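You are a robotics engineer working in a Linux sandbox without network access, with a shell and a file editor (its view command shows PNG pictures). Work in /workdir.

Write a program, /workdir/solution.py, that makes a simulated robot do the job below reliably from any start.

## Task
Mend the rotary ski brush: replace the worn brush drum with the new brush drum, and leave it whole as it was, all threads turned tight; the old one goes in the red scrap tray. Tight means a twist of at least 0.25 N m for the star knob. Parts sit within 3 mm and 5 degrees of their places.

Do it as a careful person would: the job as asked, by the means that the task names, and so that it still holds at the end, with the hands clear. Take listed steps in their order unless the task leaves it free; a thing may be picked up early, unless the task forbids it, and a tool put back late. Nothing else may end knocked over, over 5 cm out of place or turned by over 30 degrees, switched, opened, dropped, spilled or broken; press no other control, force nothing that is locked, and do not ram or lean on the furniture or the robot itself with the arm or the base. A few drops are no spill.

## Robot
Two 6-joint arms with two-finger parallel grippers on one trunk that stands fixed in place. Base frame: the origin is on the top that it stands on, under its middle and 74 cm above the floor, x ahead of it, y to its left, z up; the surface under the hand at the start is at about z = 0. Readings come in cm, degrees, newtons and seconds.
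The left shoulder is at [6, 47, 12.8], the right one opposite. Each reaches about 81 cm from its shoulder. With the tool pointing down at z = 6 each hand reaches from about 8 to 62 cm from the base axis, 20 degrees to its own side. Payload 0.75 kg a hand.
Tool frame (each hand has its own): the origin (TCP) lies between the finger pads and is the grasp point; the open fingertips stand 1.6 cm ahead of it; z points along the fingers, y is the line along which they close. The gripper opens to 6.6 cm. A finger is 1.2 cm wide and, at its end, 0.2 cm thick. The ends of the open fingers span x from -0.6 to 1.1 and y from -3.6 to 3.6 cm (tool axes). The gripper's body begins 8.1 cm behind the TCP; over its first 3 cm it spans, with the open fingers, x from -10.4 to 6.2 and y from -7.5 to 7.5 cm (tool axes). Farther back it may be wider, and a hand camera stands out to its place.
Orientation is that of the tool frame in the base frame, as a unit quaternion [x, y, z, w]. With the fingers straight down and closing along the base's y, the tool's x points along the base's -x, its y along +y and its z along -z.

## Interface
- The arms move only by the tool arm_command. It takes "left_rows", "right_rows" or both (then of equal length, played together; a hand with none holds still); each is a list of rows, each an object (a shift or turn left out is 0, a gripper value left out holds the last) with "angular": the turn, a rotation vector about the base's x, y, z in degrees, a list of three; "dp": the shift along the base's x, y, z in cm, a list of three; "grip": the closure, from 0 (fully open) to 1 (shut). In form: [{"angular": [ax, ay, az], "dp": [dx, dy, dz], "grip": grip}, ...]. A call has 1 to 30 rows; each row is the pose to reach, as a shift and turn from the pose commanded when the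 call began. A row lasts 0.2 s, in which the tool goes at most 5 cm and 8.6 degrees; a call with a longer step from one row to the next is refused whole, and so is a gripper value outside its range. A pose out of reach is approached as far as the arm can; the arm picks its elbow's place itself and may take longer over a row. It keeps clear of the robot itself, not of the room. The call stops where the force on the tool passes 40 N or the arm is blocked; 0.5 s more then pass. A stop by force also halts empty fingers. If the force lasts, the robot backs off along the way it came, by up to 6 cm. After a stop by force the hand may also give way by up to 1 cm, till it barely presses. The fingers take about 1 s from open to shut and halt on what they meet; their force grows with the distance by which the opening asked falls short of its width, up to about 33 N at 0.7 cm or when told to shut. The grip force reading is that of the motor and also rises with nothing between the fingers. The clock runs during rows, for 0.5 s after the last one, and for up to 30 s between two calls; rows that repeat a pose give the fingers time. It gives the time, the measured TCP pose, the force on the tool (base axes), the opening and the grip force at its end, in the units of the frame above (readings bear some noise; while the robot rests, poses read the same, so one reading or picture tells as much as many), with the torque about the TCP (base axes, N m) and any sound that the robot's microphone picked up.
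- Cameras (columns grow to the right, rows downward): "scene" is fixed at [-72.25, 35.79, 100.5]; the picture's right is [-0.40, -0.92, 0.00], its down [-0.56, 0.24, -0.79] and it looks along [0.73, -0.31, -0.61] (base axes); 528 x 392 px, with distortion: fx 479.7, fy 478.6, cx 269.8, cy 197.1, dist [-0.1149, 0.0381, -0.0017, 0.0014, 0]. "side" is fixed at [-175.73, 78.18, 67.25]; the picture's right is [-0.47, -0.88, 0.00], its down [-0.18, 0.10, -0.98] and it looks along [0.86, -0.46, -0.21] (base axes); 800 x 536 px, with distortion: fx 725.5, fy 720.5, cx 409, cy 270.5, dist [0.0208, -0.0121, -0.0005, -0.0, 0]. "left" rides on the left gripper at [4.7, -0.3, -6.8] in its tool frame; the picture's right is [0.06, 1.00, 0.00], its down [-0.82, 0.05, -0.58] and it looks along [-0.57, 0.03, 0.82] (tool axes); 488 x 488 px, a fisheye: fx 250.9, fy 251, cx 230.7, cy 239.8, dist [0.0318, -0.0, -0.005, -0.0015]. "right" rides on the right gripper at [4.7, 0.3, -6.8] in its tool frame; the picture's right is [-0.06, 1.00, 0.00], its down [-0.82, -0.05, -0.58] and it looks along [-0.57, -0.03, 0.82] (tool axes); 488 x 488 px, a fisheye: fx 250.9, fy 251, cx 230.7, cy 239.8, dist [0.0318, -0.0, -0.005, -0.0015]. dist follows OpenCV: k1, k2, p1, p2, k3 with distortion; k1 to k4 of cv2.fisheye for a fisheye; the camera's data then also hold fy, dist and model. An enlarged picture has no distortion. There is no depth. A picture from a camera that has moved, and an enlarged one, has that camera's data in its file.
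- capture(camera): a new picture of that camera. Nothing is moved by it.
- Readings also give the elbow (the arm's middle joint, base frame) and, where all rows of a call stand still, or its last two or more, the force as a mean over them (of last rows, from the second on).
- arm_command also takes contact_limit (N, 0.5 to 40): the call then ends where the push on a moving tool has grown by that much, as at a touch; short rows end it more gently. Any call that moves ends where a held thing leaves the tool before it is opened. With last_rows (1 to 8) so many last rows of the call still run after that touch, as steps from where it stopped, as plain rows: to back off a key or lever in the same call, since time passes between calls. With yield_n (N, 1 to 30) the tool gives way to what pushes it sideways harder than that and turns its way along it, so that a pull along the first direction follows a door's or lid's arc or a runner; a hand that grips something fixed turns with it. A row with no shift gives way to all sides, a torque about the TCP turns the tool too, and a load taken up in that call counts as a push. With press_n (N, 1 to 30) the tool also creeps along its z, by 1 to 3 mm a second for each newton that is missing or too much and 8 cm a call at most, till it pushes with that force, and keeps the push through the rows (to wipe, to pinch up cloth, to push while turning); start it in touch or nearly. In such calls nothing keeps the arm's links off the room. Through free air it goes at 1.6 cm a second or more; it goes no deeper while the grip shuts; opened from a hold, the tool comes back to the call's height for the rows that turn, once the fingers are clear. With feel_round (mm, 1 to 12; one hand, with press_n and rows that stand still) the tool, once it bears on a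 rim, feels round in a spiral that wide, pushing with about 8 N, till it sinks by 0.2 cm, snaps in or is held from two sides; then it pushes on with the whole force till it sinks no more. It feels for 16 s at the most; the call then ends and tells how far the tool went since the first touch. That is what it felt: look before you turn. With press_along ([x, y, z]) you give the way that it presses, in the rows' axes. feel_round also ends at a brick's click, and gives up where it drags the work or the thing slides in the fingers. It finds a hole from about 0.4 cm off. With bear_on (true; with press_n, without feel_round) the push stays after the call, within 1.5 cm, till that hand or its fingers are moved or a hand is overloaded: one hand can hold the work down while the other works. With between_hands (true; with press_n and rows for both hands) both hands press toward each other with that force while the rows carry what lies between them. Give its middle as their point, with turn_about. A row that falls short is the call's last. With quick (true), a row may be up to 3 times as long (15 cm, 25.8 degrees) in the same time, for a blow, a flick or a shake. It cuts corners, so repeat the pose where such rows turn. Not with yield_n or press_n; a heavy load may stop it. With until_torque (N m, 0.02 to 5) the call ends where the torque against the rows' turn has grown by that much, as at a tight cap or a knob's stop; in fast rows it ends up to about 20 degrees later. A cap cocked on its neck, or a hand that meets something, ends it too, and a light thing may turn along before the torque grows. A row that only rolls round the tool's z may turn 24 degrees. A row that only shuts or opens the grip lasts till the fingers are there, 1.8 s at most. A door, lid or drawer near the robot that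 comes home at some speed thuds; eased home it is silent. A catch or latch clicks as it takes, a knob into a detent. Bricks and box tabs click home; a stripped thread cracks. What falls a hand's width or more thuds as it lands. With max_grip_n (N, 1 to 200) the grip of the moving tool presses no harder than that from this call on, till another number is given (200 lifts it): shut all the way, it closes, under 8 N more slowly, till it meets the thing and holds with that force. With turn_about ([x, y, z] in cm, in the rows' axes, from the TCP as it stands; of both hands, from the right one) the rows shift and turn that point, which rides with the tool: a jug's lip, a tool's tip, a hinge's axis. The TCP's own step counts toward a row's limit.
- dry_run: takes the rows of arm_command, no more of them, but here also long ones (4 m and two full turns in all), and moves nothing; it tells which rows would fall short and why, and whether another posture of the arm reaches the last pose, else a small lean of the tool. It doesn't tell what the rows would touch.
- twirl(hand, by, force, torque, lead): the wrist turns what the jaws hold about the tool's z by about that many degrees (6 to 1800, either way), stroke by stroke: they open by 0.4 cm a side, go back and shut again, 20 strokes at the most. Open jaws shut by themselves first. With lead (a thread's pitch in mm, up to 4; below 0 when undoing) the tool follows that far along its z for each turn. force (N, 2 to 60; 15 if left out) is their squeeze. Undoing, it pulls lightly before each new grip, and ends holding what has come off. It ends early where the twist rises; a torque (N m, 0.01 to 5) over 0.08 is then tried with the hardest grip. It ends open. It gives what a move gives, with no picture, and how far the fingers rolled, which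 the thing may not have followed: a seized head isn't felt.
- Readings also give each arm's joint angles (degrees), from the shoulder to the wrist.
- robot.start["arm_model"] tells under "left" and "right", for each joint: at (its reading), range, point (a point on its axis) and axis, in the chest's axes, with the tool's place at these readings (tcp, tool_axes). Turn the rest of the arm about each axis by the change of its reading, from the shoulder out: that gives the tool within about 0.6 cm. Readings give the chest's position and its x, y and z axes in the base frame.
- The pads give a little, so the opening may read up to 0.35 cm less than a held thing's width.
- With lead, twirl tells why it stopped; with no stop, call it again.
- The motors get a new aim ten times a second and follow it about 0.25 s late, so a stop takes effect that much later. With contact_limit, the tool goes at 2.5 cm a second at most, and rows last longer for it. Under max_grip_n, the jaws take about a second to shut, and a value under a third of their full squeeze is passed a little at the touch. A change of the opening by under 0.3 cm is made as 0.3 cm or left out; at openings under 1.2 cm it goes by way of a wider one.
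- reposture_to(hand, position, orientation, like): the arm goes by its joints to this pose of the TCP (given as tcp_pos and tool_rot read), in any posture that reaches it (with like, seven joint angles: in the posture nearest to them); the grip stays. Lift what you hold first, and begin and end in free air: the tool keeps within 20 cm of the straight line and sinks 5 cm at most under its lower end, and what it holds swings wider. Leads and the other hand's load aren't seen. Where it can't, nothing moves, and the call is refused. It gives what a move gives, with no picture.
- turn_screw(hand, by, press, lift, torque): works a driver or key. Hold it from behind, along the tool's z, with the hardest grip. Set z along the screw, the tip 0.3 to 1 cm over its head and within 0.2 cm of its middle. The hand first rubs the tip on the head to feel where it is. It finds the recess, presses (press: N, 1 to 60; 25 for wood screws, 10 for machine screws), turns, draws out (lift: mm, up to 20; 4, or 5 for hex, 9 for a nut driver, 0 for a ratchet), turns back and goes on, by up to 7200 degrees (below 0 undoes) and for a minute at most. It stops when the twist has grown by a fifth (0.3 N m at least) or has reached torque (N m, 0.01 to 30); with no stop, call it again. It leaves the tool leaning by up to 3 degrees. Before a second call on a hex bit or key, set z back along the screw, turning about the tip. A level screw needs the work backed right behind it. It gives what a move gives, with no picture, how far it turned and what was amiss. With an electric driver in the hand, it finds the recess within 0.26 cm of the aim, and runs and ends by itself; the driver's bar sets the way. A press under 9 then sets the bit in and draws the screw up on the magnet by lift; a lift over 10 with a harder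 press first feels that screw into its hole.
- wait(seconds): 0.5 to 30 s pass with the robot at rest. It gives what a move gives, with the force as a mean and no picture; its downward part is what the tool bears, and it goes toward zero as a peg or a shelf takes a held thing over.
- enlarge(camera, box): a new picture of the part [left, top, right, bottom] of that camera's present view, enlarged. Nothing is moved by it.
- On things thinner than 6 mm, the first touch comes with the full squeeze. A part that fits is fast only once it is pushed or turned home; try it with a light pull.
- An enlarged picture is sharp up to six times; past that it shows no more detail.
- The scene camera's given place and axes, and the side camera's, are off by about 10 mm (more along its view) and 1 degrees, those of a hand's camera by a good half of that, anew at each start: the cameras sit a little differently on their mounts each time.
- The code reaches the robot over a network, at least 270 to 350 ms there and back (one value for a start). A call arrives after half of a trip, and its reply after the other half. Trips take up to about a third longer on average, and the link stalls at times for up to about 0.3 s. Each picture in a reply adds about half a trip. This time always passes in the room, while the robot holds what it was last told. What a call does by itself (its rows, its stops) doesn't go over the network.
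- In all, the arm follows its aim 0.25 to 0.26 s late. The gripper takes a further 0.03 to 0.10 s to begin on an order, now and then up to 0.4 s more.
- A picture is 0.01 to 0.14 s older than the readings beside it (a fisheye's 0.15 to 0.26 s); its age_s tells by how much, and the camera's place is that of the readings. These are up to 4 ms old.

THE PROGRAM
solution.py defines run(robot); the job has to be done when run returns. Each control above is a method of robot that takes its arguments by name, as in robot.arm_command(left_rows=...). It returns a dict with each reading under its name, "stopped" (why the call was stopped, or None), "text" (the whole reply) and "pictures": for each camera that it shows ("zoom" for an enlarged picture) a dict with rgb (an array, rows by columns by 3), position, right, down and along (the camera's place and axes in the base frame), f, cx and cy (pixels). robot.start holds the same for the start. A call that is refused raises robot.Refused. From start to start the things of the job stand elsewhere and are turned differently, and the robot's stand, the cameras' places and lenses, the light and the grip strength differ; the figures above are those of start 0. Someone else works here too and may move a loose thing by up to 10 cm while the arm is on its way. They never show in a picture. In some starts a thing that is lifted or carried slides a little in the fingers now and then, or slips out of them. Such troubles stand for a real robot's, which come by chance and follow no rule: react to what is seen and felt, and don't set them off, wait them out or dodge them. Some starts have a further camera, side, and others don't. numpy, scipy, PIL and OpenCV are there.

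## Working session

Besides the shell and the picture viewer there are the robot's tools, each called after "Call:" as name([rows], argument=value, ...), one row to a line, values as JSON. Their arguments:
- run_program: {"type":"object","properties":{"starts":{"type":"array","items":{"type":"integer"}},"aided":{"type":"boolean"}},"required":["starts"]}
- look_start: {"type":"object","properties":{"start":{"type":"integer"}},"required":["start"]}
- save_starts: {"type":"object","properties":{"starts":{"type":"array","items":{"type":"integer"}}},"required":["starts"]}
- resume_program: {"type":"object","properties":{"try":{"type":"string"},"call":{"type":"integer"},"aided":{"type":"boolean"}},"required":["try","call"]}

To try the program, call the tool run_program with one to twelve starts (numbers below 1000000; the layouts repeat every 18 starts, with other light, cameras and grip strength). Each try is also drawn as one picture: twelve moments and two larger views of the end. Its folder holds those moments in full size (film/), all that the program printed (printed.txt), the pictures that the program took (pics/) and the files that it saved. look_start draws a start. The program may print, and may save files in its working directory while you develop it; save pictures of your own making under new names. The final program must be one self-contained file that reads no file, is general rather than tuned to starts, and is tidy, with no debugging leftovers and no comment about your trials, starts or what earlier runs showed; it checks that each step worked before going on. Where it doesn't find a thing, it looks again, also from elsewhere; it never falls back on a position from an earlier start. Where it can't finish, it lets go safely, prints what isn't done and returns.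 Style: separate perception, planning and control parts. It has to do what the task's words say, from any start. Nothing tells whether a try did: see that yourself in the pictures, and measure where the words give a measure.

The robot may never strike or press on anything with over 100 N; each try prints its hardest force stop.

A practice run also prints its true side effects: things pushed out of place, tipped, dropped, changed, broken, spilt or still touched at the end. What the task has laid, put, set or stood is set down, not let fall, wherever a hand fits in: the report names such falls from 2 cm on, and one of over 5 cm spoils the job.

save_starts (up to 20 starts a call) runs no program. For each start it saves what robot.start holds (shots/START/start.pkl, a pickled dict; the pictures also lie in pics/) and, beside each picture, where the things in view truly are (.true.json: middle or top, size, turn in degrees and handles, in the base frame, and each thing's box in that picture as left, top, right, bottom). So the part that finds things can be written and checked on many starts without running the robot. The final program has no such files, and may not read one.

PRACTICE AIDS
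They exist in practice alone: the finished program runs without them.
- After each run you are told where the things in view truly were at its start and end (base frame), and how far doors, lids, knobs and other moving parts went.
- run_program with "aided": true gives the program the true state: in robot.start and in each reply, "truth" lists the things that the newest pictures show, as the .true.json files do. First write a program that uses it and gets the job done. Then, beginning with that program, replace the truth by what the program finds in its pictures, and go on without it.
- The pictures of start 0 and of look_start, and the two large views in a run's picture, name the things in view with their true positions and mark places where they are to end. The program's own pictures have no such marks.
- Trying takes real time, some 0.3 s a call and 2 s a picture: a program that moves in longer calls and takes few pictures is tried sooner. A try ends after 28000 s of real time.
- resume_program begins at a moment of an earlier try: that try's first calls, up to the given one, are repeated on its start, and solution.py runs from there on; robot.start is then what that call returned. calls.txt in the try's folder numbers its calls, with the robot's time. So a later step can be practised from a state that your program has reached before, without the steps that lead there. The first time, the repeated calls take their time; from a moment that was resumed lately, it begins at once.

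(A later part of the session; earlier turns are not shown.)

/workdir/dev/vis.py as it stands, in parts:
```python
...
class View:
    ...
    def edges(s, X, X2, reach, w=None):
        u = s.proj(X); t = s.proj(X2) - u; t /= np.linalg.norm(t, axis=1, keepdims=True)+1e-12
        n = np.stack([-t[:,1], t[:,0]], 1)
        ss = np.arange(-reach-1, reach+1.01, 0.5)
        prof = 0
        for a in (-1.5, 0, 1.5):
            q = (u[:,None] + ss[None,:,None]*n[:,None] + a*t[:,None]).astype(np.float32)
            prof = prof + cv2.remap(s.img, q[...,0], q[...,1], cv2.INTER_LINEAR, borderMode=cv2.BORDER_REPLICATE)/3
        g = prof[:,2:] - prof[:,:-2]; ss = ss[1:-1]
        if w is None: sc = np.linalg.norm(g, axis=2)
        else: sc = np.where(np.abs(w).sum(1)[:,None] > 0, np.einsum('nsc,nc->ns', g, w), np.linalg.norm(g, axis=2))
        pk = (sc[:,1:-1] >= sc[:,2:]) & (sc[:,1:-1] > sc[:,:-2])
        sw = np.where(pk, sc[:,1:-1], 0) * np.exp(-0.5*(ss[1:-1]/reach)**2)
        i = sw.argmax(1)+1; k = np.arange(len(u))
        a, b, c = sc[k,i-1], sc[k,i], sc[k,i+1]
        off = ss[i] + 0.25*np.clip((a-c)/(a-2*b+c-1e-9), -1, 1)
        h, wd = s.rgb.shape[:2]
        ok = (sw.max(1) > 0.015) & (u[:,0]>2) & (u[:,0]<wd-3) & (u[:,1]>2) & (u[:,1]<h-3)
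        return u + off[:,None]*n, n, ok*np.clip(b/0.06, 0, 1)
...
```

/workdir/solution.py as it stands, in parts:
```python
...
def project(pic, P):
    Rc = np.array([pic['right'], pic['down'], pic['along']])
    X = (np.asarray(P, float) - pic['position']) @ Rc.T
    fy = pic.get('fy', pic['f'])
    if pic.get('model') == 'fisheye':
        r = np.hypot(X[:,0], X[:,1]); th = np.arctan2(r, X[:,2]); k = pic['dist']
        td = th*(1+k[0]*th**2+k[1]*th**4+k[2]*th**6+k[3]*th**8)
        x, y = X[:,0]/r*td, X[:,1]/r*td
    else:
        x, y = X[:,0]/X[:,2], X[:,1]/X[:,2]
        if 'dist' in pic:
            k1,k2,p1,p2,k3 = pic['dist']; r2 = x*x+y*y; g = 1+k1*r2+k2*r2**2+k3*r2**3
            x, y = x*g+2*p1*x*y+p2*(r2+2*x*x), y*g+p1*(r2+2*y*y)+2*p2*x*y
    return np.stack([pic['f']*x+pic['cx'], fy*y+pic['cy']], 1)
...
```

```bash
cd /workdir
mkdir -p src; cat > src/10_geometry.py <<'EOF'
import itertools
from dataclasses import dataclass

import cv2
import numpy as np
from scipy.optimize import least_squares
from scipy.spatial.transform import Rotation

# =============================================================================
# Geometry (cm and degrees; a pose is a 4 x 4 matrix)
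# =============================================================================

UP = np.array([0.0, 0.0, 1.0])


def rotation(vector):
    return Rotation.from_rotvec(vector, degrees=True).as_matrix()


def turn_of(matrix):
    return Rotation.from_matrix(matrix[:3, :3]).as_rotvec(degrees=True)


def pose(position=(0, 0, 0), axes=None):
    result = np.eye(4)
    result[:3, 3] = position
    if axes is not None:
        result[:3, :3] = axes
    return result


def upright(position, yaw=0.0):
    return pose(position, rotation(yaw * UP))


def nudge(six):
    """The pose of a shift (first three values) and a turn (last three)."""
    return pose(six[:3], rotation(six[3:]))


def gap(target, origin):
    """The shift and turn, in base axes, that lead from origin to target."""
    return np.r_[target[:3, 3] - origin[:3, 3], turn_of(target[:3, :3] @ origin[:3, :3].T)]


def moved(origin, shift=(0, 0, 0), turn=(0, 0, 0)):
    return pose(origin[:3, 3] + shift, rotation(turn) @ origin[:3, :3])


def swung(origin, pivot, angle):
    """A pose after a turn about the vertical through pivot."""
    return upright(pivot, angle) @ pose(-np.asarray(pivot)) @ origin


def apply(transform, points):
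    return np.asarray(points, float) @ transform[:3, :3].T + transform[:3, 3]


def inverse(transform):
    return np.linalg.inv(transform)


def yaw_of(transform):
    return np.degrees(np.arctan2(transform[1, 0], transform[0, 0]))


def tilt_of(transform):
    return np.degrees(np.arccos(np.clip(transform[2, 2], -1, 1)))


def wrap(angle, period=360.0):
    return (angle + period / 2) % period - period / 2


def heading(azimuth):
    return np.array([np.cos(np.radians(azimuth)), np.sin(np.radians(azimuth)), 0.0])


def leaning(azimuth, lean):
    """Tool axes with the wrist toward azimuth, the jaws level and the camera on top."""
    return rotation(azimuth * UP) @ rotation([0, lean + 180, 0])


def line(origin, target, step=2.5, turn_step=7.0):
    """Poses on the straight way from origin (left out) to target."""
    way = gap(target, origin)
    count = int(np.ceil(max(np.linalg.norm(way[:3]) / step, np.linalg.norm(way[3:]) / turn_step, 1)))
    return [moved(origin, way[:3] * k / count, way[3:] * k / count) for k in range(1, count + 1)]


class Kinematics:
    """The right arm's chain, from the model that the robot gives."""

    def __init__(self, start):
        model = start["arm_model"]["right"]
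        chest = np.array(start["chest position"])
        self.live = [k for k, axis in enumerate(model["axis"]) if any(axis)]
        self.zero = np.array(model["at"])[self.live]
        self.range = np.array(model["range"])[self.live]
        self.axes = np.array(model["axis"])[self.live]
        self.axes /= np.linalg.norm(self.axes, axis=1, keepdims=True)
        self.points = np.array(model["point"])[self.live] + chest
        tool_axes = Rotation.from_matrix(np.array(model["tool_axes"]).T).as_matrix()
        self.tool = pose(np.array(model["tcp"]) + chest, tool_axes)

    def chain(self, joints):
        """The tool's pose, and each joint's axis and point."""
        link = np.eye(4)
        axes, points = [], []
        turns = rotation(self.axes * (joints - self.zero)[:, None])
        for axis, point, turn in zip(self.axes, self.points, turns):
            axes.append(link[:3, :3] @ axis)
            points.append(link[:3, :3] @ point + link[:3, 3])
            link = link @ pose(point - turn @ point, turn)
        return link @ self.tool, np.array(axes), np.array(points)

    def forward(self, joints):
        return self.chain(joints)[0]

    def jacobian(self, joints):
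        tool, axes, points = self.chain(joints)
        return tool, np.vstack([np.radians(np.cross(axes, tool[:3, 3] - points)).T, axes.T])

    def solve(self, target, joints):
        """The joint angles near the given ones that reach target, or None."""
        joints = np.array(joints, float)
        for _ in range(30):
            tool, jacobian = self.jacobian(joints)
            error = gap(target, tool)
            if np.abs(error).max() < 1e-3:
                return joints
            step = np.linalg.solve(jacobian.T @ jacobian + 1e-6 * np.eye(6), jacobian.T @ error)
            joints += step * min(1.0, 25.0 / np.abs(step).max())
        return None


EOF
cat > src/20_vision.py <<'EOF'
# =============================================================================
# Perception: pictures and the fitting of outlines to them
# =============================================================================

class View:
    """A picture with its lens and the pose of its camera."""

    def __init__(self, picture, camera=None):
        self.picture = picture
        self.rgb = picture["rgb"]
        axes = np.array([picture["right"], picture["down"], picture["along"]]).T
        self.stated = pose(picture["position"], Rotation.from_matrix(axes).as_matrix())
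        self.camera = self.stated if camera is None else camera
        self.tone = cv2.GaussianBlur(np.log(self.rgb.astype(np.float32) + 12), (0, 0), 0.9)

    def pixels(self, points):
        """Where points, given in the camera's own axes, fall in the picture."""
        lens = self.picture
        x, y, z = np.moveaxis(points, -1, 0)
        if lens.get("model") == "fisheye":
            radius = np.hypot(x, y) + 1e-9
            angle = np.minimum(np.arctan2(radius, z), 1.45)
            scale = angle * np.polyval([*lens["dist"][::-1], 1], angle ** 2) / radius
            x, y = x * scale, y * scale
        else:
            x, y = x / np.maximum(z, 1e-3), y / np.maximum(z, 1e-3)
            if lens.get("model") == "radial":
                k1, k2, p1, p2, k3 = lens["dist"]
                r2 = np.minimum(x * x + y * y, 1.5)
                gain = np.polyval([k3, k2, k1, 1], r2)
                x, y = (x * gain + 2 * p1 * x * y + p2 * (r2 + 2 * x * x),
                        y * gain + 2 * p2 * x * y + p1 * (r2 + 2 * y * y))
        return np.stack([lens["f"] * x + lens["cx"], lens.get("fy", lens["f"]) * y + lens["cy"]], -1)

    def project(self, points):
        return self.pixels(apply(inverse(self.camera), points))

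    def shows(self, pixels, margin=2):
        size = np.array(self.rgb.shape[1::-1])
        return ((pixels > margin) & (pixels < size - 1 - margin)).all(-1)

    def trace(self, points, ahead):
        """An outline's pixels, and there its unit directions along and outward."""
        pixels = self.project(points)
        along = self.project(ahead) - pixels
        along /= np.linalg.norm(along, axis=-1, keepdims=True) + 1e-12
        return pixels, along, np.stack([-along[..., 1], along[..., 0]], -1)

    def edges(self, outline, reach):
        """The strongest edge within reach pixels across each point of an outline."""
        pixels, along, outward = self.trace(outline.points, outline.ahead)
        steps = np.arange(-reach - 1, reach + 1.01, 0.5)
        across = pixels[:, None] + steps[None, :, None] * outward[:, None]
        profile = sum(sample(self.tone, across + side * along[:, None]) for side in (-1.5, 0, 1.5)) / 3
        slope, steps = profile[:, 2:] - profile[:, :-2], steps[1:-1]
        strength = np.where(outline.contrast.any(1)[:, None],
                            np.einsum("nsc,nc->ns", slope, outline.contrast),
                            np.linalg.norm(slope, axis=2))
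        middle = strength[:, 1:-1]
        peaks = middle * (middle >= strength[:, 2:]) * (middle > strength[:, :-2])
        peaks = peaks * np.exp(-0.5 * (steps[1:-1] / reach) ** 2)
        best = peaks.argmax(1) + 1
        before, at, after = (strength[np.arange(len(best)), best + k] for k in (-1, 0, 1))
        offset = steps[best] + 0.25 * np.clip((before - after) / (before - 2 * at + after - 1e-9), -1, 1)
        weight = (peaks.max(1) > 0.015) * self.shows(pixels) * np.clip(at / 0.06, 0, 1)
        return pixels + offset[:, None] * outward, outward, weight

    def match(self, outline, points, ahead, blur):
        """How well the picture's gradients follow each of many placings of an outline."""
        tone = cv2.GaussianBlur(self.tone, (0, 0), blur)
        dx, dy = (cv2.Sobel(tone, cv2.CV_32F, k, 1 - k) * blur / 8 for k in (1, 0))
        pixels, _, outward = self.trace(points, ahead)
        column, row = np.moveaxis(np.clip(np.rint(pixels), 0, np.array(tone.shape[1::-1]) - 1), -1, 0).astype(int)
        score = np.zeros(points.shape[:2], np.float32)
        for contrast in np.unique(outline.contrast, axis=0):
            some = (outline.contrast == contrast).all(1)
            nx, ny, at = outward[:, some, 0], outward[:, some, 1], (row[:, some], column[:, some])
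            if contrast.any():
                gx, gy = dx @ contrast, dy @ contrast
                size = np.sqrt(gx * gx + gy * gy + 0.02 ** 2)
                score[:, some] = (gx / size)[at] * nx + (gy / size)[at] * ny
            else:
                xx, xy, yy = (dx * dx).mean(2), (dx * dy).mean(2), (dy * dy).mean(2)
                size = xx + yy + 0.01 ** 2
                score[:, some] = ((xx - yy) / size)[at] * (nx * nx - ny * ny) + (4 * xy / size)[at] * nx * ny
        return (score * self.shows(pixels)).mean(1)


def sample(image, pixels):
    pixels = pixels.astype(np.float32)
    return cv2.remap(image, pixels[..., 0], pixels[..., 1], cv2.INTER_LINEAR, borderMode=cv2.BORDER_REPLICATE)


@dataclass
class Outline:
    """Points on edges, a point just ahead of each, and the change of log colour outward (0: any)."""
    points: np.ndarray
    ahead: np.ndarray
    contrast: np.ndarray

    def __add__(self, other):
        return Outline(*(np.concatenate([a, b]) for a, b in zip(vars(self).values(), vars(other).values())))

    def __getitem__(self, some):
        return Outline(self.points[some], self.ahead[some], self.contrast[some])

    def at(self, transform):
        return Outline(apply(transform, self.points), apply(transform, self.ahead), self.contrast)


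ANY = (0, 0, 0)
TEAL = (1, -0.5, -0.5)
ORANGE = (-1, 0.3, 0.7)
BLUE = (0.8, 0.2, -1)
RED = (-1, 0.5, 0.5)
DARK = (0.33, 0.33, 0.33)
LIGHT = (-0.33, -0.33, -0.33)


def polyline(corners, count, contrast=ANY, closed=False):
    corners = np.array(corners, float)
    first, second = (corners, np.roll(corners, -1, 0)) if closed else (corners[:-1], corners[1:])
    share = (0.08 + 0.84 * (np.arange(count) + 0.5) / count)[:, None, None]
    points, ahead = ((first + (share + lead) * (second - first)).reshape(-1, 3) for lead in (0, 1e-3))
    return Outline(points, ahead, np.tile(np.array(contrast, float), (len(points), 1)))


def circle(radius, height, count, contrast=ANY, span=(0, 360)):
    angles = span[0] + (np.arange(count) + 0.5) / count * (span[1] - span[0])
    points, ahead = (np.array([radius * heading(a + lead) + height * UP for a in angles]) for lead in (0, 0.05))
    return Outline(points, ahead, np.tile(np.array(contrast, float), (count, 1)))


def rectangle(length, width, height, count, contrast=ANY):
    corners = [(x * length / 2, y * width / 2, height) for x, y in ((1, -1), (1, 1), (-1, 1), (-1, -1))]
    return polyline(corners, count, contrast, closed=True)


def fit_edges(view, shape, spread, reaches):
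    """Adjusts the values that shape(values) takes, from zero and about as far as spread,
    till its outline lies on edges. Gives them, and the share of the outline that does."""
    stiffness = 1 / np.array(spread, float) ** 2
    values = np.zeros(len(spread))
    for reach in reaches:
        found, outward, strength = view.edges(shape(values), reach)

        def misses(trial):
            return ((view.project(shape(trial).points) - found) * outward).sum(1)

        miss = misses(values)
        slopes = np.stack([(misses(values + 1e-3 * unit) - miss) / 1e-3 for unit in np.eye(len(values))], 1)
        step = np.zeros(len(values))
        for scale in max(0.5, reach / 4) * np.array([3, 2, 1, 1, 1, 1]):
            weight = strength / (1 + ((miss + slopes @ step) / scale) ** 2) ** 1.5
            step = -np.linalg.solve(slopes.T @ (slopes * weight[:, None]) + np.diag(stiffness),
                                    slopes.T @ (weight * miss) + stiffness * values)
        values = values + step
    return values, float(np.mean((np.abs(misses(values)) < 1.2) & (strength > 0)))


def fit_pose(view, outline, guess, spread, reaches=(8, 5, 3, 2), pivot=(0, 0, 0)):
    """The pose near guess at which an outline lies on edges, and the share of it that does."""
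    centre = guess @ pose(pivot)

    def placed(values):
        return moved(centre, values[:3], values[3:]) @ pose(-np.array(pivot))

    values, share = fit_edges(view, lambda values: outline.at(placed(values)), spread, reaches)
    return placed(values), share


def search_pose(view, outline, guess, shifts, yaws=(0,), blur=2.0):
    """The best of all the given shifts and yaws of an outline about guess, and its score."""
    outline = outline[::max(1, len(outline.points) // 70)]
    turned = [outline.at(moved(guess, turn=yaw * UP)) for yaw in yaws]
    points, ahead = (np.concatenate([getattr(o, part)[None] + shifts[:, None] for o in turned]).astype(np.float32)
                     for part in ("points", "ahead"))
    scores = view.match(outline, points, points + 30 * (ahead - points), blur)
    yaw, shift = divmod(int(scores.argmax()), len(shifts))
    return moved(guess, shifts[shift], yaws[yaw] * UP), float(scores.max())


def grid(*axes):
    """All the combinations of offsets; each axis is given as (extent, step)."""
    spans = [np.arange(-round(extent / step), round(extent / step) + 1) * step for extent, step in axes]
    return np.array(list(itertools.product(*spans)))


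EOF
cat > src/30_shapes.py <<'EOF'
# =============================================================================
# Perception: the shapes of the fingers and of the parts
# =============================================================================

FINGER_EDGES = (                                     # in tool axes, y counted from the fingertip
    ((0.739, 0.007, 1.6), (-0.255, -0.013, 1.6), 6),
    ((-0.255, -0.013, 1.6), (-2.076, 0.509, -3.42), 16),
    ((0.742, 0.173, 1.6), (1.604, 2.069, -2.62), 14),
    ((0.739, 0.007, 1.6), (1.861, 0.604, -4.02), 10),
    ((0.037, 0.201, -0.32), (-1.224, 0.553, -3.92), 6),
    ((0.142, 0.209, -0.32), (1.081, 0.616, -4.62), 6),
)


def finger_outline(opening):
    edges = [polyline([a, b], count) for a, b, count in FINGER_EDGES]
    finger = sum(edges[1:], edges[0]).at(pose([0, opening / 2, 0]))
    return finger + finger.at(np.diag([1, -1, 1, 1]))


def star_outline(height, contrast):
    lobe = ((0, 2.037), (9.2, 1.908), (18.25, 1.625), (30, 1.454), (41.75, 1.625), (50.8, 1.908))
    corners = [radius * heading(60 * k + angle) + height * UP for k in range(6) for angle, radius in lobe]
    return polyline(corners, 2, contrast, closed=True)


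def guard_outline(height):
    return (circle(3.9, height, 50, ORANGE, (-5, 185))
            + polyline([(-3.86, -0.675, height), (-2.2, -0.995, height)], 6, ORANGE)
            + polyline([(2.2, -0.995, height), (3.86, -0.675, height)], 6, ORANGE))


PLATE = rectangle(14, 11, 1.26, 20, TEAL)
WHOLE_BRUSH = PLATE + guard_outline(11.28)


EOF
cat > src/50_arm.py <<'EOF'
# =============================================================================
# Control: the arm and its camera
# =============================================================================

FULL_OPENING = 6.6
JOINT_SLACK = np.array([0.3, 0.55, 0.65, 0.45, 0.45, 0.45])    # how far a joint trails its aim


class Arm:
    """The right arm. All poses that it takes and gives are true ones, as far as it is calibrated."""

    def __init__(self, robot):
        self.robot = robot
        self.chain = Kinematics(robot.start)
        self.joint_offsets = np.zeros(6)
        self.flange = np.eye(4)
        self.read(robot.start)
        self.aim = self.joints.copy()
        self.stated_mount = inverse(self.chain.forward(self.joints)) @ View(robot.start["pictures"]["right"]).stated
        self.mount = self.stated_mount

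    def read(self, reply):
        self.reply = reply
        self.opening = reply["right_grip_width"]
        self.force = np.array(reply["right_wrist_force"])
        self.torque = np.array(reply["right_wrist_torque"])
        coarse = np.array(reply["right_joint angles"])[self.chain.live]
        tool, jacobian = self.chain.jacobian(coarse)
        self.joints = coarse + np.linalg.pinv(jacobian[:3]) @ (reply["right_tcp_pos"] - tool[:3, 3])

    def pose_at(self, joints):
        return self.chain.forward(joints + self.joint_offsets) @ self.flange

    @property
    def pose(self):
        return self.pose_at(self.joints)

    def joints_for(self, target, near):
        joints = self.chain.solve(target @ inverse(self.flange), near + self.joint_offsets)
        return None if joints is None else joints - self.joint_offsets

    def joint_path(self, poses):
        path = [self.joints]
        for target in poses:
            path.append(self.joints_for(target, path[-1]))
        return np.array(path)

    def play(self, aims, opening=None, free=True, **options):
        """One call that takes the joints' aims through the given ones."""
        origin = self.chain.forward(self.aim)
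        rows = []
        for aim in aims:
            way = gap(self.chain.forward(aim), origin)
            rows.append({"dp": way[:3].tolist(), "angular": way[3:].tolist()})
        if opening is not None:
            rows[0]["grip"] = float(np.clip(1 - opening / FULL_OPENING, 0, 1))
        self.read(self.robot.arm_command(right_rows=rows, **options))
        self.aim = np.array(aims[-1])
        if free or self.reply["stopped"]:
            self.aim = self.joints + np.clip(self.aim - self.joints, -JOINT_SLACK, JOINT_SLACK)
        return not self.reply["stopped"]

    def follow(self, poses, opening=None, free=True, **options):
        """Goes through poses, aiming each joint ahead by as much as it trails."""
        path = self.joint_path(poses)
        lead = np.clip(self.aim - self.joints, -JOINT_SLACK, JOINT_SLACK)
        aims = []
        for before, after in zip(path, path[1:]):
            share = np.clip(np.abs(after - before) / 0.1, 0, 1)
            lead = lead + share * (np.sign(after - before) * JOINT_SLACK - lead)
            aims.append(after + lead)
        for first in range(0, len(aims), 30):
            if not self.play(aims[first:first + 30], opening, free, **options):
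                return False
        return True

    def settle(self, target, within=0.08, tries=5):
        """Corrects what friction leaves between the tool and target."""
        for _ in range(tries):
            error = gap(target, self.pose)
            if np.linalg.norm(error[:3]) < within and np.linalg.norm(error[3:]) < 0.7:
                break
            self.follow([target])

    def grip(self, opening, force=None):
        options = {} if force is None else {"max_grip_n": force}
        self.play([self.aim], opening, free=False, **options)

    def view(self, picture):
        view = View(picture)
        view.joints = self.chain.solve(view.stated @ inverse(self.stated_mount), self.joints)
        view.tool = self.pose_at(view.joints)
        view.camera = view.tool @ self.mount
        return view

    def look(self):
        return self.view(self.robot.capture(camera="right")["pictures"]["right"])

    def look_at(self, point, radius):
        """An enlarged picture of the hand's camera that takes in a ball of this radius about point."""
        lens = View(self.robot.start["pictures"]["right"], self.pose @ self.mount)
        size = np.array(lens.rgb.shape[1::-1])
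        angle = np.arctan(radius / np.linalg.norm(point - lens.camera[:3, 3]))
        half = np.clip(lens.picture["f"] * angle, size.min() / 12, size.min() / 2)
        centre = np.clip(lens.project(point), half, size - half)
        box = [int(round(v)) for v in (*(centre - half), *(centre + half))]
        return self.view(self.robot.enlarge(camera="right", box=box)["pictures"]["zoom"])


EOF
cat > src/55_calib.py <<'EOF'
def calibrate_mount(arm, view):
    """Finds the camera's true seat on the hand from the fingers in its picture."""
    fingers = finger_outline(arm.opening)
    view.camera = arm.stated_mount
    shifts = grid((1.2, 0.1), (1.2, 0.1), (2.1, 0.15)) @ arm.stated_mount[:3, :3].T
    guess, _ = search_pose(view, fingers, np.eye(4), shifts, blur=1.2)
    found, share = fit_pose(view, fingers, guess, (1, 1, 1, 0.2, 0.2, 0.2), (4, 3, 2))
    arm.mount = inverse(found) @ arm.stated_mount
    return share


def calibrate_joints(arm, sightings, pivot):
    """Finds the joints' offsets from sightings (joint readings, pose in the camera's axes) of the stand."""
    first = arm.pose_at(sightings[0][0]) @ arm.mount @ sightings[0][1]

    def unpack(values):
        arm.joint_offsets = np.r_[0, values[:5]]
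        arm.flange = nudge(values[5:11])
        return upright(np.r_[first[:2, 3], 0] + values[11:14], yaw_of(first) + values[14])

    def misses(values):
        stand = unpack(values) @ pose(pivot)
        errors = [gap(arm.pose_at(joints) @ arm.mount @ seen @ pose(pivot), stand) for joints, seen in sightings]
        return np.r_[(np.array(errors) / ([0.05] * 3 + [0.2] * 3)).ravel(),
                     values[:5] / 2.0, values[5:8] / 0.05, values[8:11] / 0.5, values[13] / 0.15]

    result = least_squares(misses, np.zeros(15), loss="soft_l1", f_scale=2.0, diff_step=None, x_scale=1.0)
    return unpack(result.x), result.fun[:6 * len(sightings)].reshape(-1, 6) * ([0.05] * 3 + [0.2] * 3)


EOF
cat > dev/dbg.py <<'EOF'
import pickle, os
np.set_printoptions(precision=2, suppress=True, linewidth=170)
class Spy:
    def __init__(s, robot): s.r = robot; s.start = robot.start; s.Refused = robot.Refused; s.truth = robot.start.get('truth') or []; s.log = []; s.n = 0
    def __getattr__(s, name):
        def call(**kw):
            r = getattr(s.r, name)(**kw); s.n += 1
            if r.get('truth'): s.truth = r['truth']
            s.log.append((name, kw, {k: v for k, v in r.items() if k != 'pictures'}))
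            if 't' in r:
                extra = [x for x in r['text'].split('\n') if not x.startswith(('left_', 'right_', 'chest', 't:', 'right joints'))]
                if extra: print('   >>', s.n, extra)
            return r
        return call
    def thing(s, name):
        for t in s.truth:
            if t['name'] == name: return t
    def show(s, *names):
        print('      ', ' | '.join(f"{n}: {t['centre']} y{t['yaw']} t{t['tilt']}" for n in names for t in [s.thing(n)] if t))
def overlay(view, outline, name, scale=1.5):
    im = cv2.resize(np.clip(255*(view.rgb[:,:,::-1]/255.)**0.7,0,255).astype(np.uint8), None, fx=scale, fy=scale, interpolation=cv2.INTER_CUBIC)
    if outline is not None:
        for u in (view.project(outline.points)+0.5)*scale-0.5:
            if np.abs(u).max() < 1e4: cv2.circle(im, (int(u[0]*16), int(u[1]*16)), 14, (0,255,0), -1, cv2.LINE_AA, 4)
    if name: cv2.imwrite(name, im)
    return im
def save_state(arm, name, **kw):
    pickle.dump((dict((k, v) for k, v in vars(arm).items() if k != 'robot'), arm.robot.start, kw, arm.robot.n), open(name, 'wb')); print('saved', name, 'at call', arm.robot.n)
def load_state(robot, name):
    d, start, kw, n = pickle.load(open(name, 'rb')); arm = Arm.__new__(Arm); arm.__dict__.update(d); arm.robot = robot; robot.start = start; robot.n = n
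    return arm, kw
EOF
cat > dev/e7.py <<'EOF'
def run(robot):
    robot = Spy(robot); arm = Arm(robot)
    print('fingers', calibrate_mount(arm, View(robot.start['pictures']['right'])), gap(arm.mount, arm.stated_mount))
    S = np.r_[robot.thing('star knob')['centre'][:2], 0]
    stand = upright(S, -45); piv = np.array([0, 0, 14.])
    arm.follow(line(arm.pose, pose(S+[6,-3,27], leaning(-14, 38))))
    sights = []
    for dx, dy, z, az, tl in ((0,0,24,-14,38), (0,0,18,-14,38), (0,0,18,-45,42), (0,0,18,15,42), (0,0,18,-14,55), (6,-2,19,-14,20), (5,-3,21,-70,35), (6,0,21,35,35), (0,0,17.5,-45,42), (0,0,17.5,15,42)):
        arm.follow(line(arm.pose, pose(S+[dx,dy,z], leaning(az, tl))))
        v = arm.look_at(S+[0,0,11], 7.5)
        g, sc = search_pose(v, WHOLE_BRUSH, stand, grid((2.4,.2),(2.4,.2),(0,1)), blur=4)
        T, q = fit_pose(v, WHOLE_BRUSH, g, (2,2,2,5,5,5), (20,12,8,5,3,2), piv)
        sights.append((v.joints, inverse(v.camera) @ T)); print(az, tl, round(sc,2), round(q,2), gap(T@pose(piv), stand@pose(piv)))
    stand, res = calibrate_joints(arm, sights, piv)
    print('stand', stand[:3,3], yaw_of(stand), 'off', arm.joint_offsets, gap(arm.flange, np.eye(4))); print(res)
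    for k in range(6):
        tgt = pose(stand[:3,3]+[0.4*(k%2),0.3*(k%3),17.5+0.2*(k%4)], leaning(-14, 40))
        if k % 3 == 0: arm.follow(line(arm.pose, moved(tgt, [3,0,3])))
        out = []
        for i in range(5):
            arm.follow(line(arm.pose, tgt)); out.append(str(gap(tgt, arm.pose)[:3]*10))
        print('settle', ' '.join(out))
    save_state(arm, 'state.pkl', stand=stand)
EOF
cat > dev/build.sh <<'EOF'
#!/bin/bash
cd /workdir; cat src/*.py dev/dbg.py $1 > solution.py; python3 -m py_compile solution.py
EOF
chmod +x dev/build.sh; dev/build.sh dev/e7.py
```

```text
(no output)
```

Call:
run_program(starts=[3], aided=true)

```text
start 3: the program crashed; ended at 74 s after 53 calls; force stops 0; side effects: none; picture: runs/010_start3/film.png
truly, at the start (base frame, cm): new brush drum middle [16.2, -36.3, 3.5], turned 112.0 degrees; clamp disc middle [3.5, -16.3, 10.4], turned -45.0 degrees; dust guard middle [4.4, -15.4, 7.8], turned -45.0 degrees; star knob middle [3.5, -16.3, 13.5], turned -45.0 degrees; worn brush drum middle [3.5, -16.3, 6.3], turned -45.0 degrees; scrap top [24.4, -24.6, 0.4], turned 66.0 degrees; red scrap tray middle [24.4, -24.6, 1.5], turned 66.0 degrees; leaflet middle [41.3, -4.0, 13.3], turned -38.0 degrees; brush stand middle [3.5, -16.3, 6.6], turned -45.0 degrees
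truly, at the end (base frame, cm): new brush drum middle [16.2, -36.3, 3.5], turned 112.0 degrees; clamp disc middle [3.5, -16.3, 10.4], turned -45.0 degrees; dust guard middle [4.4, -15.4, 7.8], turned -45.0 degrees; star knob middle [3.5, -16.3, 13.5], turned -45.0 degrees; worn brush drum middle [3.5, -16.3, 6.3], turned -45.0 degrees; scrap top [24.4, -24.6, 0.4], turned 66.0 degrees; brush stand middle [3.5, -16.3, 6.6], turned -45.0 degrees; red scrap tray middle [24.4, -24.6, 1.5], turned 66.0 degrees; leaflet middle [41.3, -4.0, 13.3], turned -38.0 degrees
59  1.05 -3.06  1.09]
-14 38 0.73 0.85 [ 0.15  0.4  -0.64  0.79 -3.    1.54]
-45 42 0.69 0.83 [ 0.2   0.29 -0.48  0.52 -3.38  1.36]
15 42 0.72 0.85 [ 0.05  0.51 -0.74  1.34 -2.67  1.48]
-14 55 0.71 0.75 [-0.02  0.21 -0.84  0.61 -3.28  1.28]
-14 20 0.74 0.72 [ 0.38  0.24 -0.58  1.03 -2.76  1.74]
-70 35 0.65 0.8 [ 0.41  0.19 -0.28  1.01 -2.92  1.43]
35 35 0.66 0.45 [ 1.19  0.03 -0.47  4.23  1.68  1.71]
-45 42 0.66 0.82 [ 0.13  0.28 -0.46  0.47 -3.37  1.3 ]
15 42 0.7 0.83 [ 0.04  0.46 -0.73  1.3  -2.69  1.58]
stand [  2.71 -16.2    0.01] -44.823301807935636 off [ 0.   -0.11  0.02  2.1   1.64  1.63] [ 0.06 -0.   -0.   -0.46  0.27  0.1 ]
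[[-0.02  0.04 -0.03 -0.03 -0.18  0.03]
 [-0.03  0.03 -0.05 -0.23 -0.    0.03]
 [-0.01 -0.02 -0.05 -0.19 -0.05 -0.01]
 [-0.03  0.06 -0.03 -0.08 -0.09 -0.02]
 [-0.03  0.03 -0.   -0.14 -0.14 -0.02]
 [ 0.06 -0.    0.04  0.34  0.07 -0.02]
 [ 0.03 -0.08  0.06  0.47  0.24  0.02]
 [ 0.98 -0.42  0.33  2.93  4.    0.08]
 [-0.04 -0.   -0.01 -0.23 -0.03 -0.1 ]
 [-0.02  0.05 -0.03 -0.11 -0.11  0.01]]
settle [1.87 1.38 0.37] [-0.3   1.   -0.72] [-0.02 -0.05  1.17] [0.85 1.64 0.6 ] [-2.11 -1.39  0.06]
settle [-1.57  1.03  0.28] [-0.61 -0.08 -0.89] [-1.95 -0.76  0.91] [ 1.44  1.83 -0.96] [-0.39  1.33  1.15]
settle [-0.13 -2.53  0.26] [-0.31  1.09  1.09] [-0.31 -0.42  1.09] [ 0.18 -0.86 -1.92] [ 0.86 -0.34  0.75]
settle [-0.78 -1.46 -2.53] [1.27 0.91 2.7 ] [0.3  2.16 1.12] [-0.8  -2.8  -0.67] [ 0.29 -0.74  0.42]
settle [-0.83 -1.13 -0.25] [0.64 1.45 1.18] [-0.12  0.89  0.27] [-0.44 -3.7  -1.45] [-0.11  1.33 -1.33]
settle [ 1.96  0.83 -2.91] [-1.4   0.19  2.33] [-0.25 -0.07 -0.96] [-1.    0.42  1.74] [ 0.65  0.18 -2.74]
Traceback (most recent call last):
  File "solution.py", line 553, in run
    save_state(arm, 'state.pkl', stand=stand)
    ~~~~~~~~~~^^^^^^^^^^^^^^^^^^^^^^^^^^^^^^^
  File "solution.py", line 527, in save_state
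    pickle.dump((dict((k, v) for k, v in vars(arm).items() if k != 'robot'), arm.robot.start, kw, arm.robot.n), open(name, 'wb')); print('saved', name, 'at call', arm.robot.n)
    ~~~~~~~~~~~^^^^^^^^^^^^^^^^^^^^^^^^^^^^^^^^^^^^^^^^^^^^^^^^^^^^^^^^^^^^^^^^^^^^^^^^^^^^^^^^^^^^^^^^^^^^^^^^^^^^^^^^^^^^^^^^^^
_pickle.PicklingError: Can't pickle <class '<run_path>.Kinematics'>: import of module '<run_path>' failed
```

```bash
cd /workdir; ls; wc -l src/*.py dev/*.py; cat dev/build.sh
```

```text
__pycache__
dev
pics
runs
shots
solution.py
src
start0
tmp
  136 src/10_geometry.py
  188 src/20_vision.py
   36 src/30_shapes.py
  109 src/50_arm.py
   30 src/55_calib.py
   78 dev/base.py
   31 dev/dbg.py
   19 dev/e1.py
   21 dev/e2.py
   23 dev/e3.py
   19 dev/e4.py
   26 dev/e5.py
   22 dev/e6.py
   23 dev/e7.py
   44 dev/fingers.py
   18 dev/fingers2.py
   26 dev/fingers3.py
   34 dev/geom.py
   46 dev/geom2.py
   35 dev/kin.py
   12 dev/mont.py
   75 dev/vis.py
 1051 total
#!/bin/bash
cd /workdir; cat src/*.py dev/dbg.py $1 > solution.py; python3 -m py_compile solution.py
```

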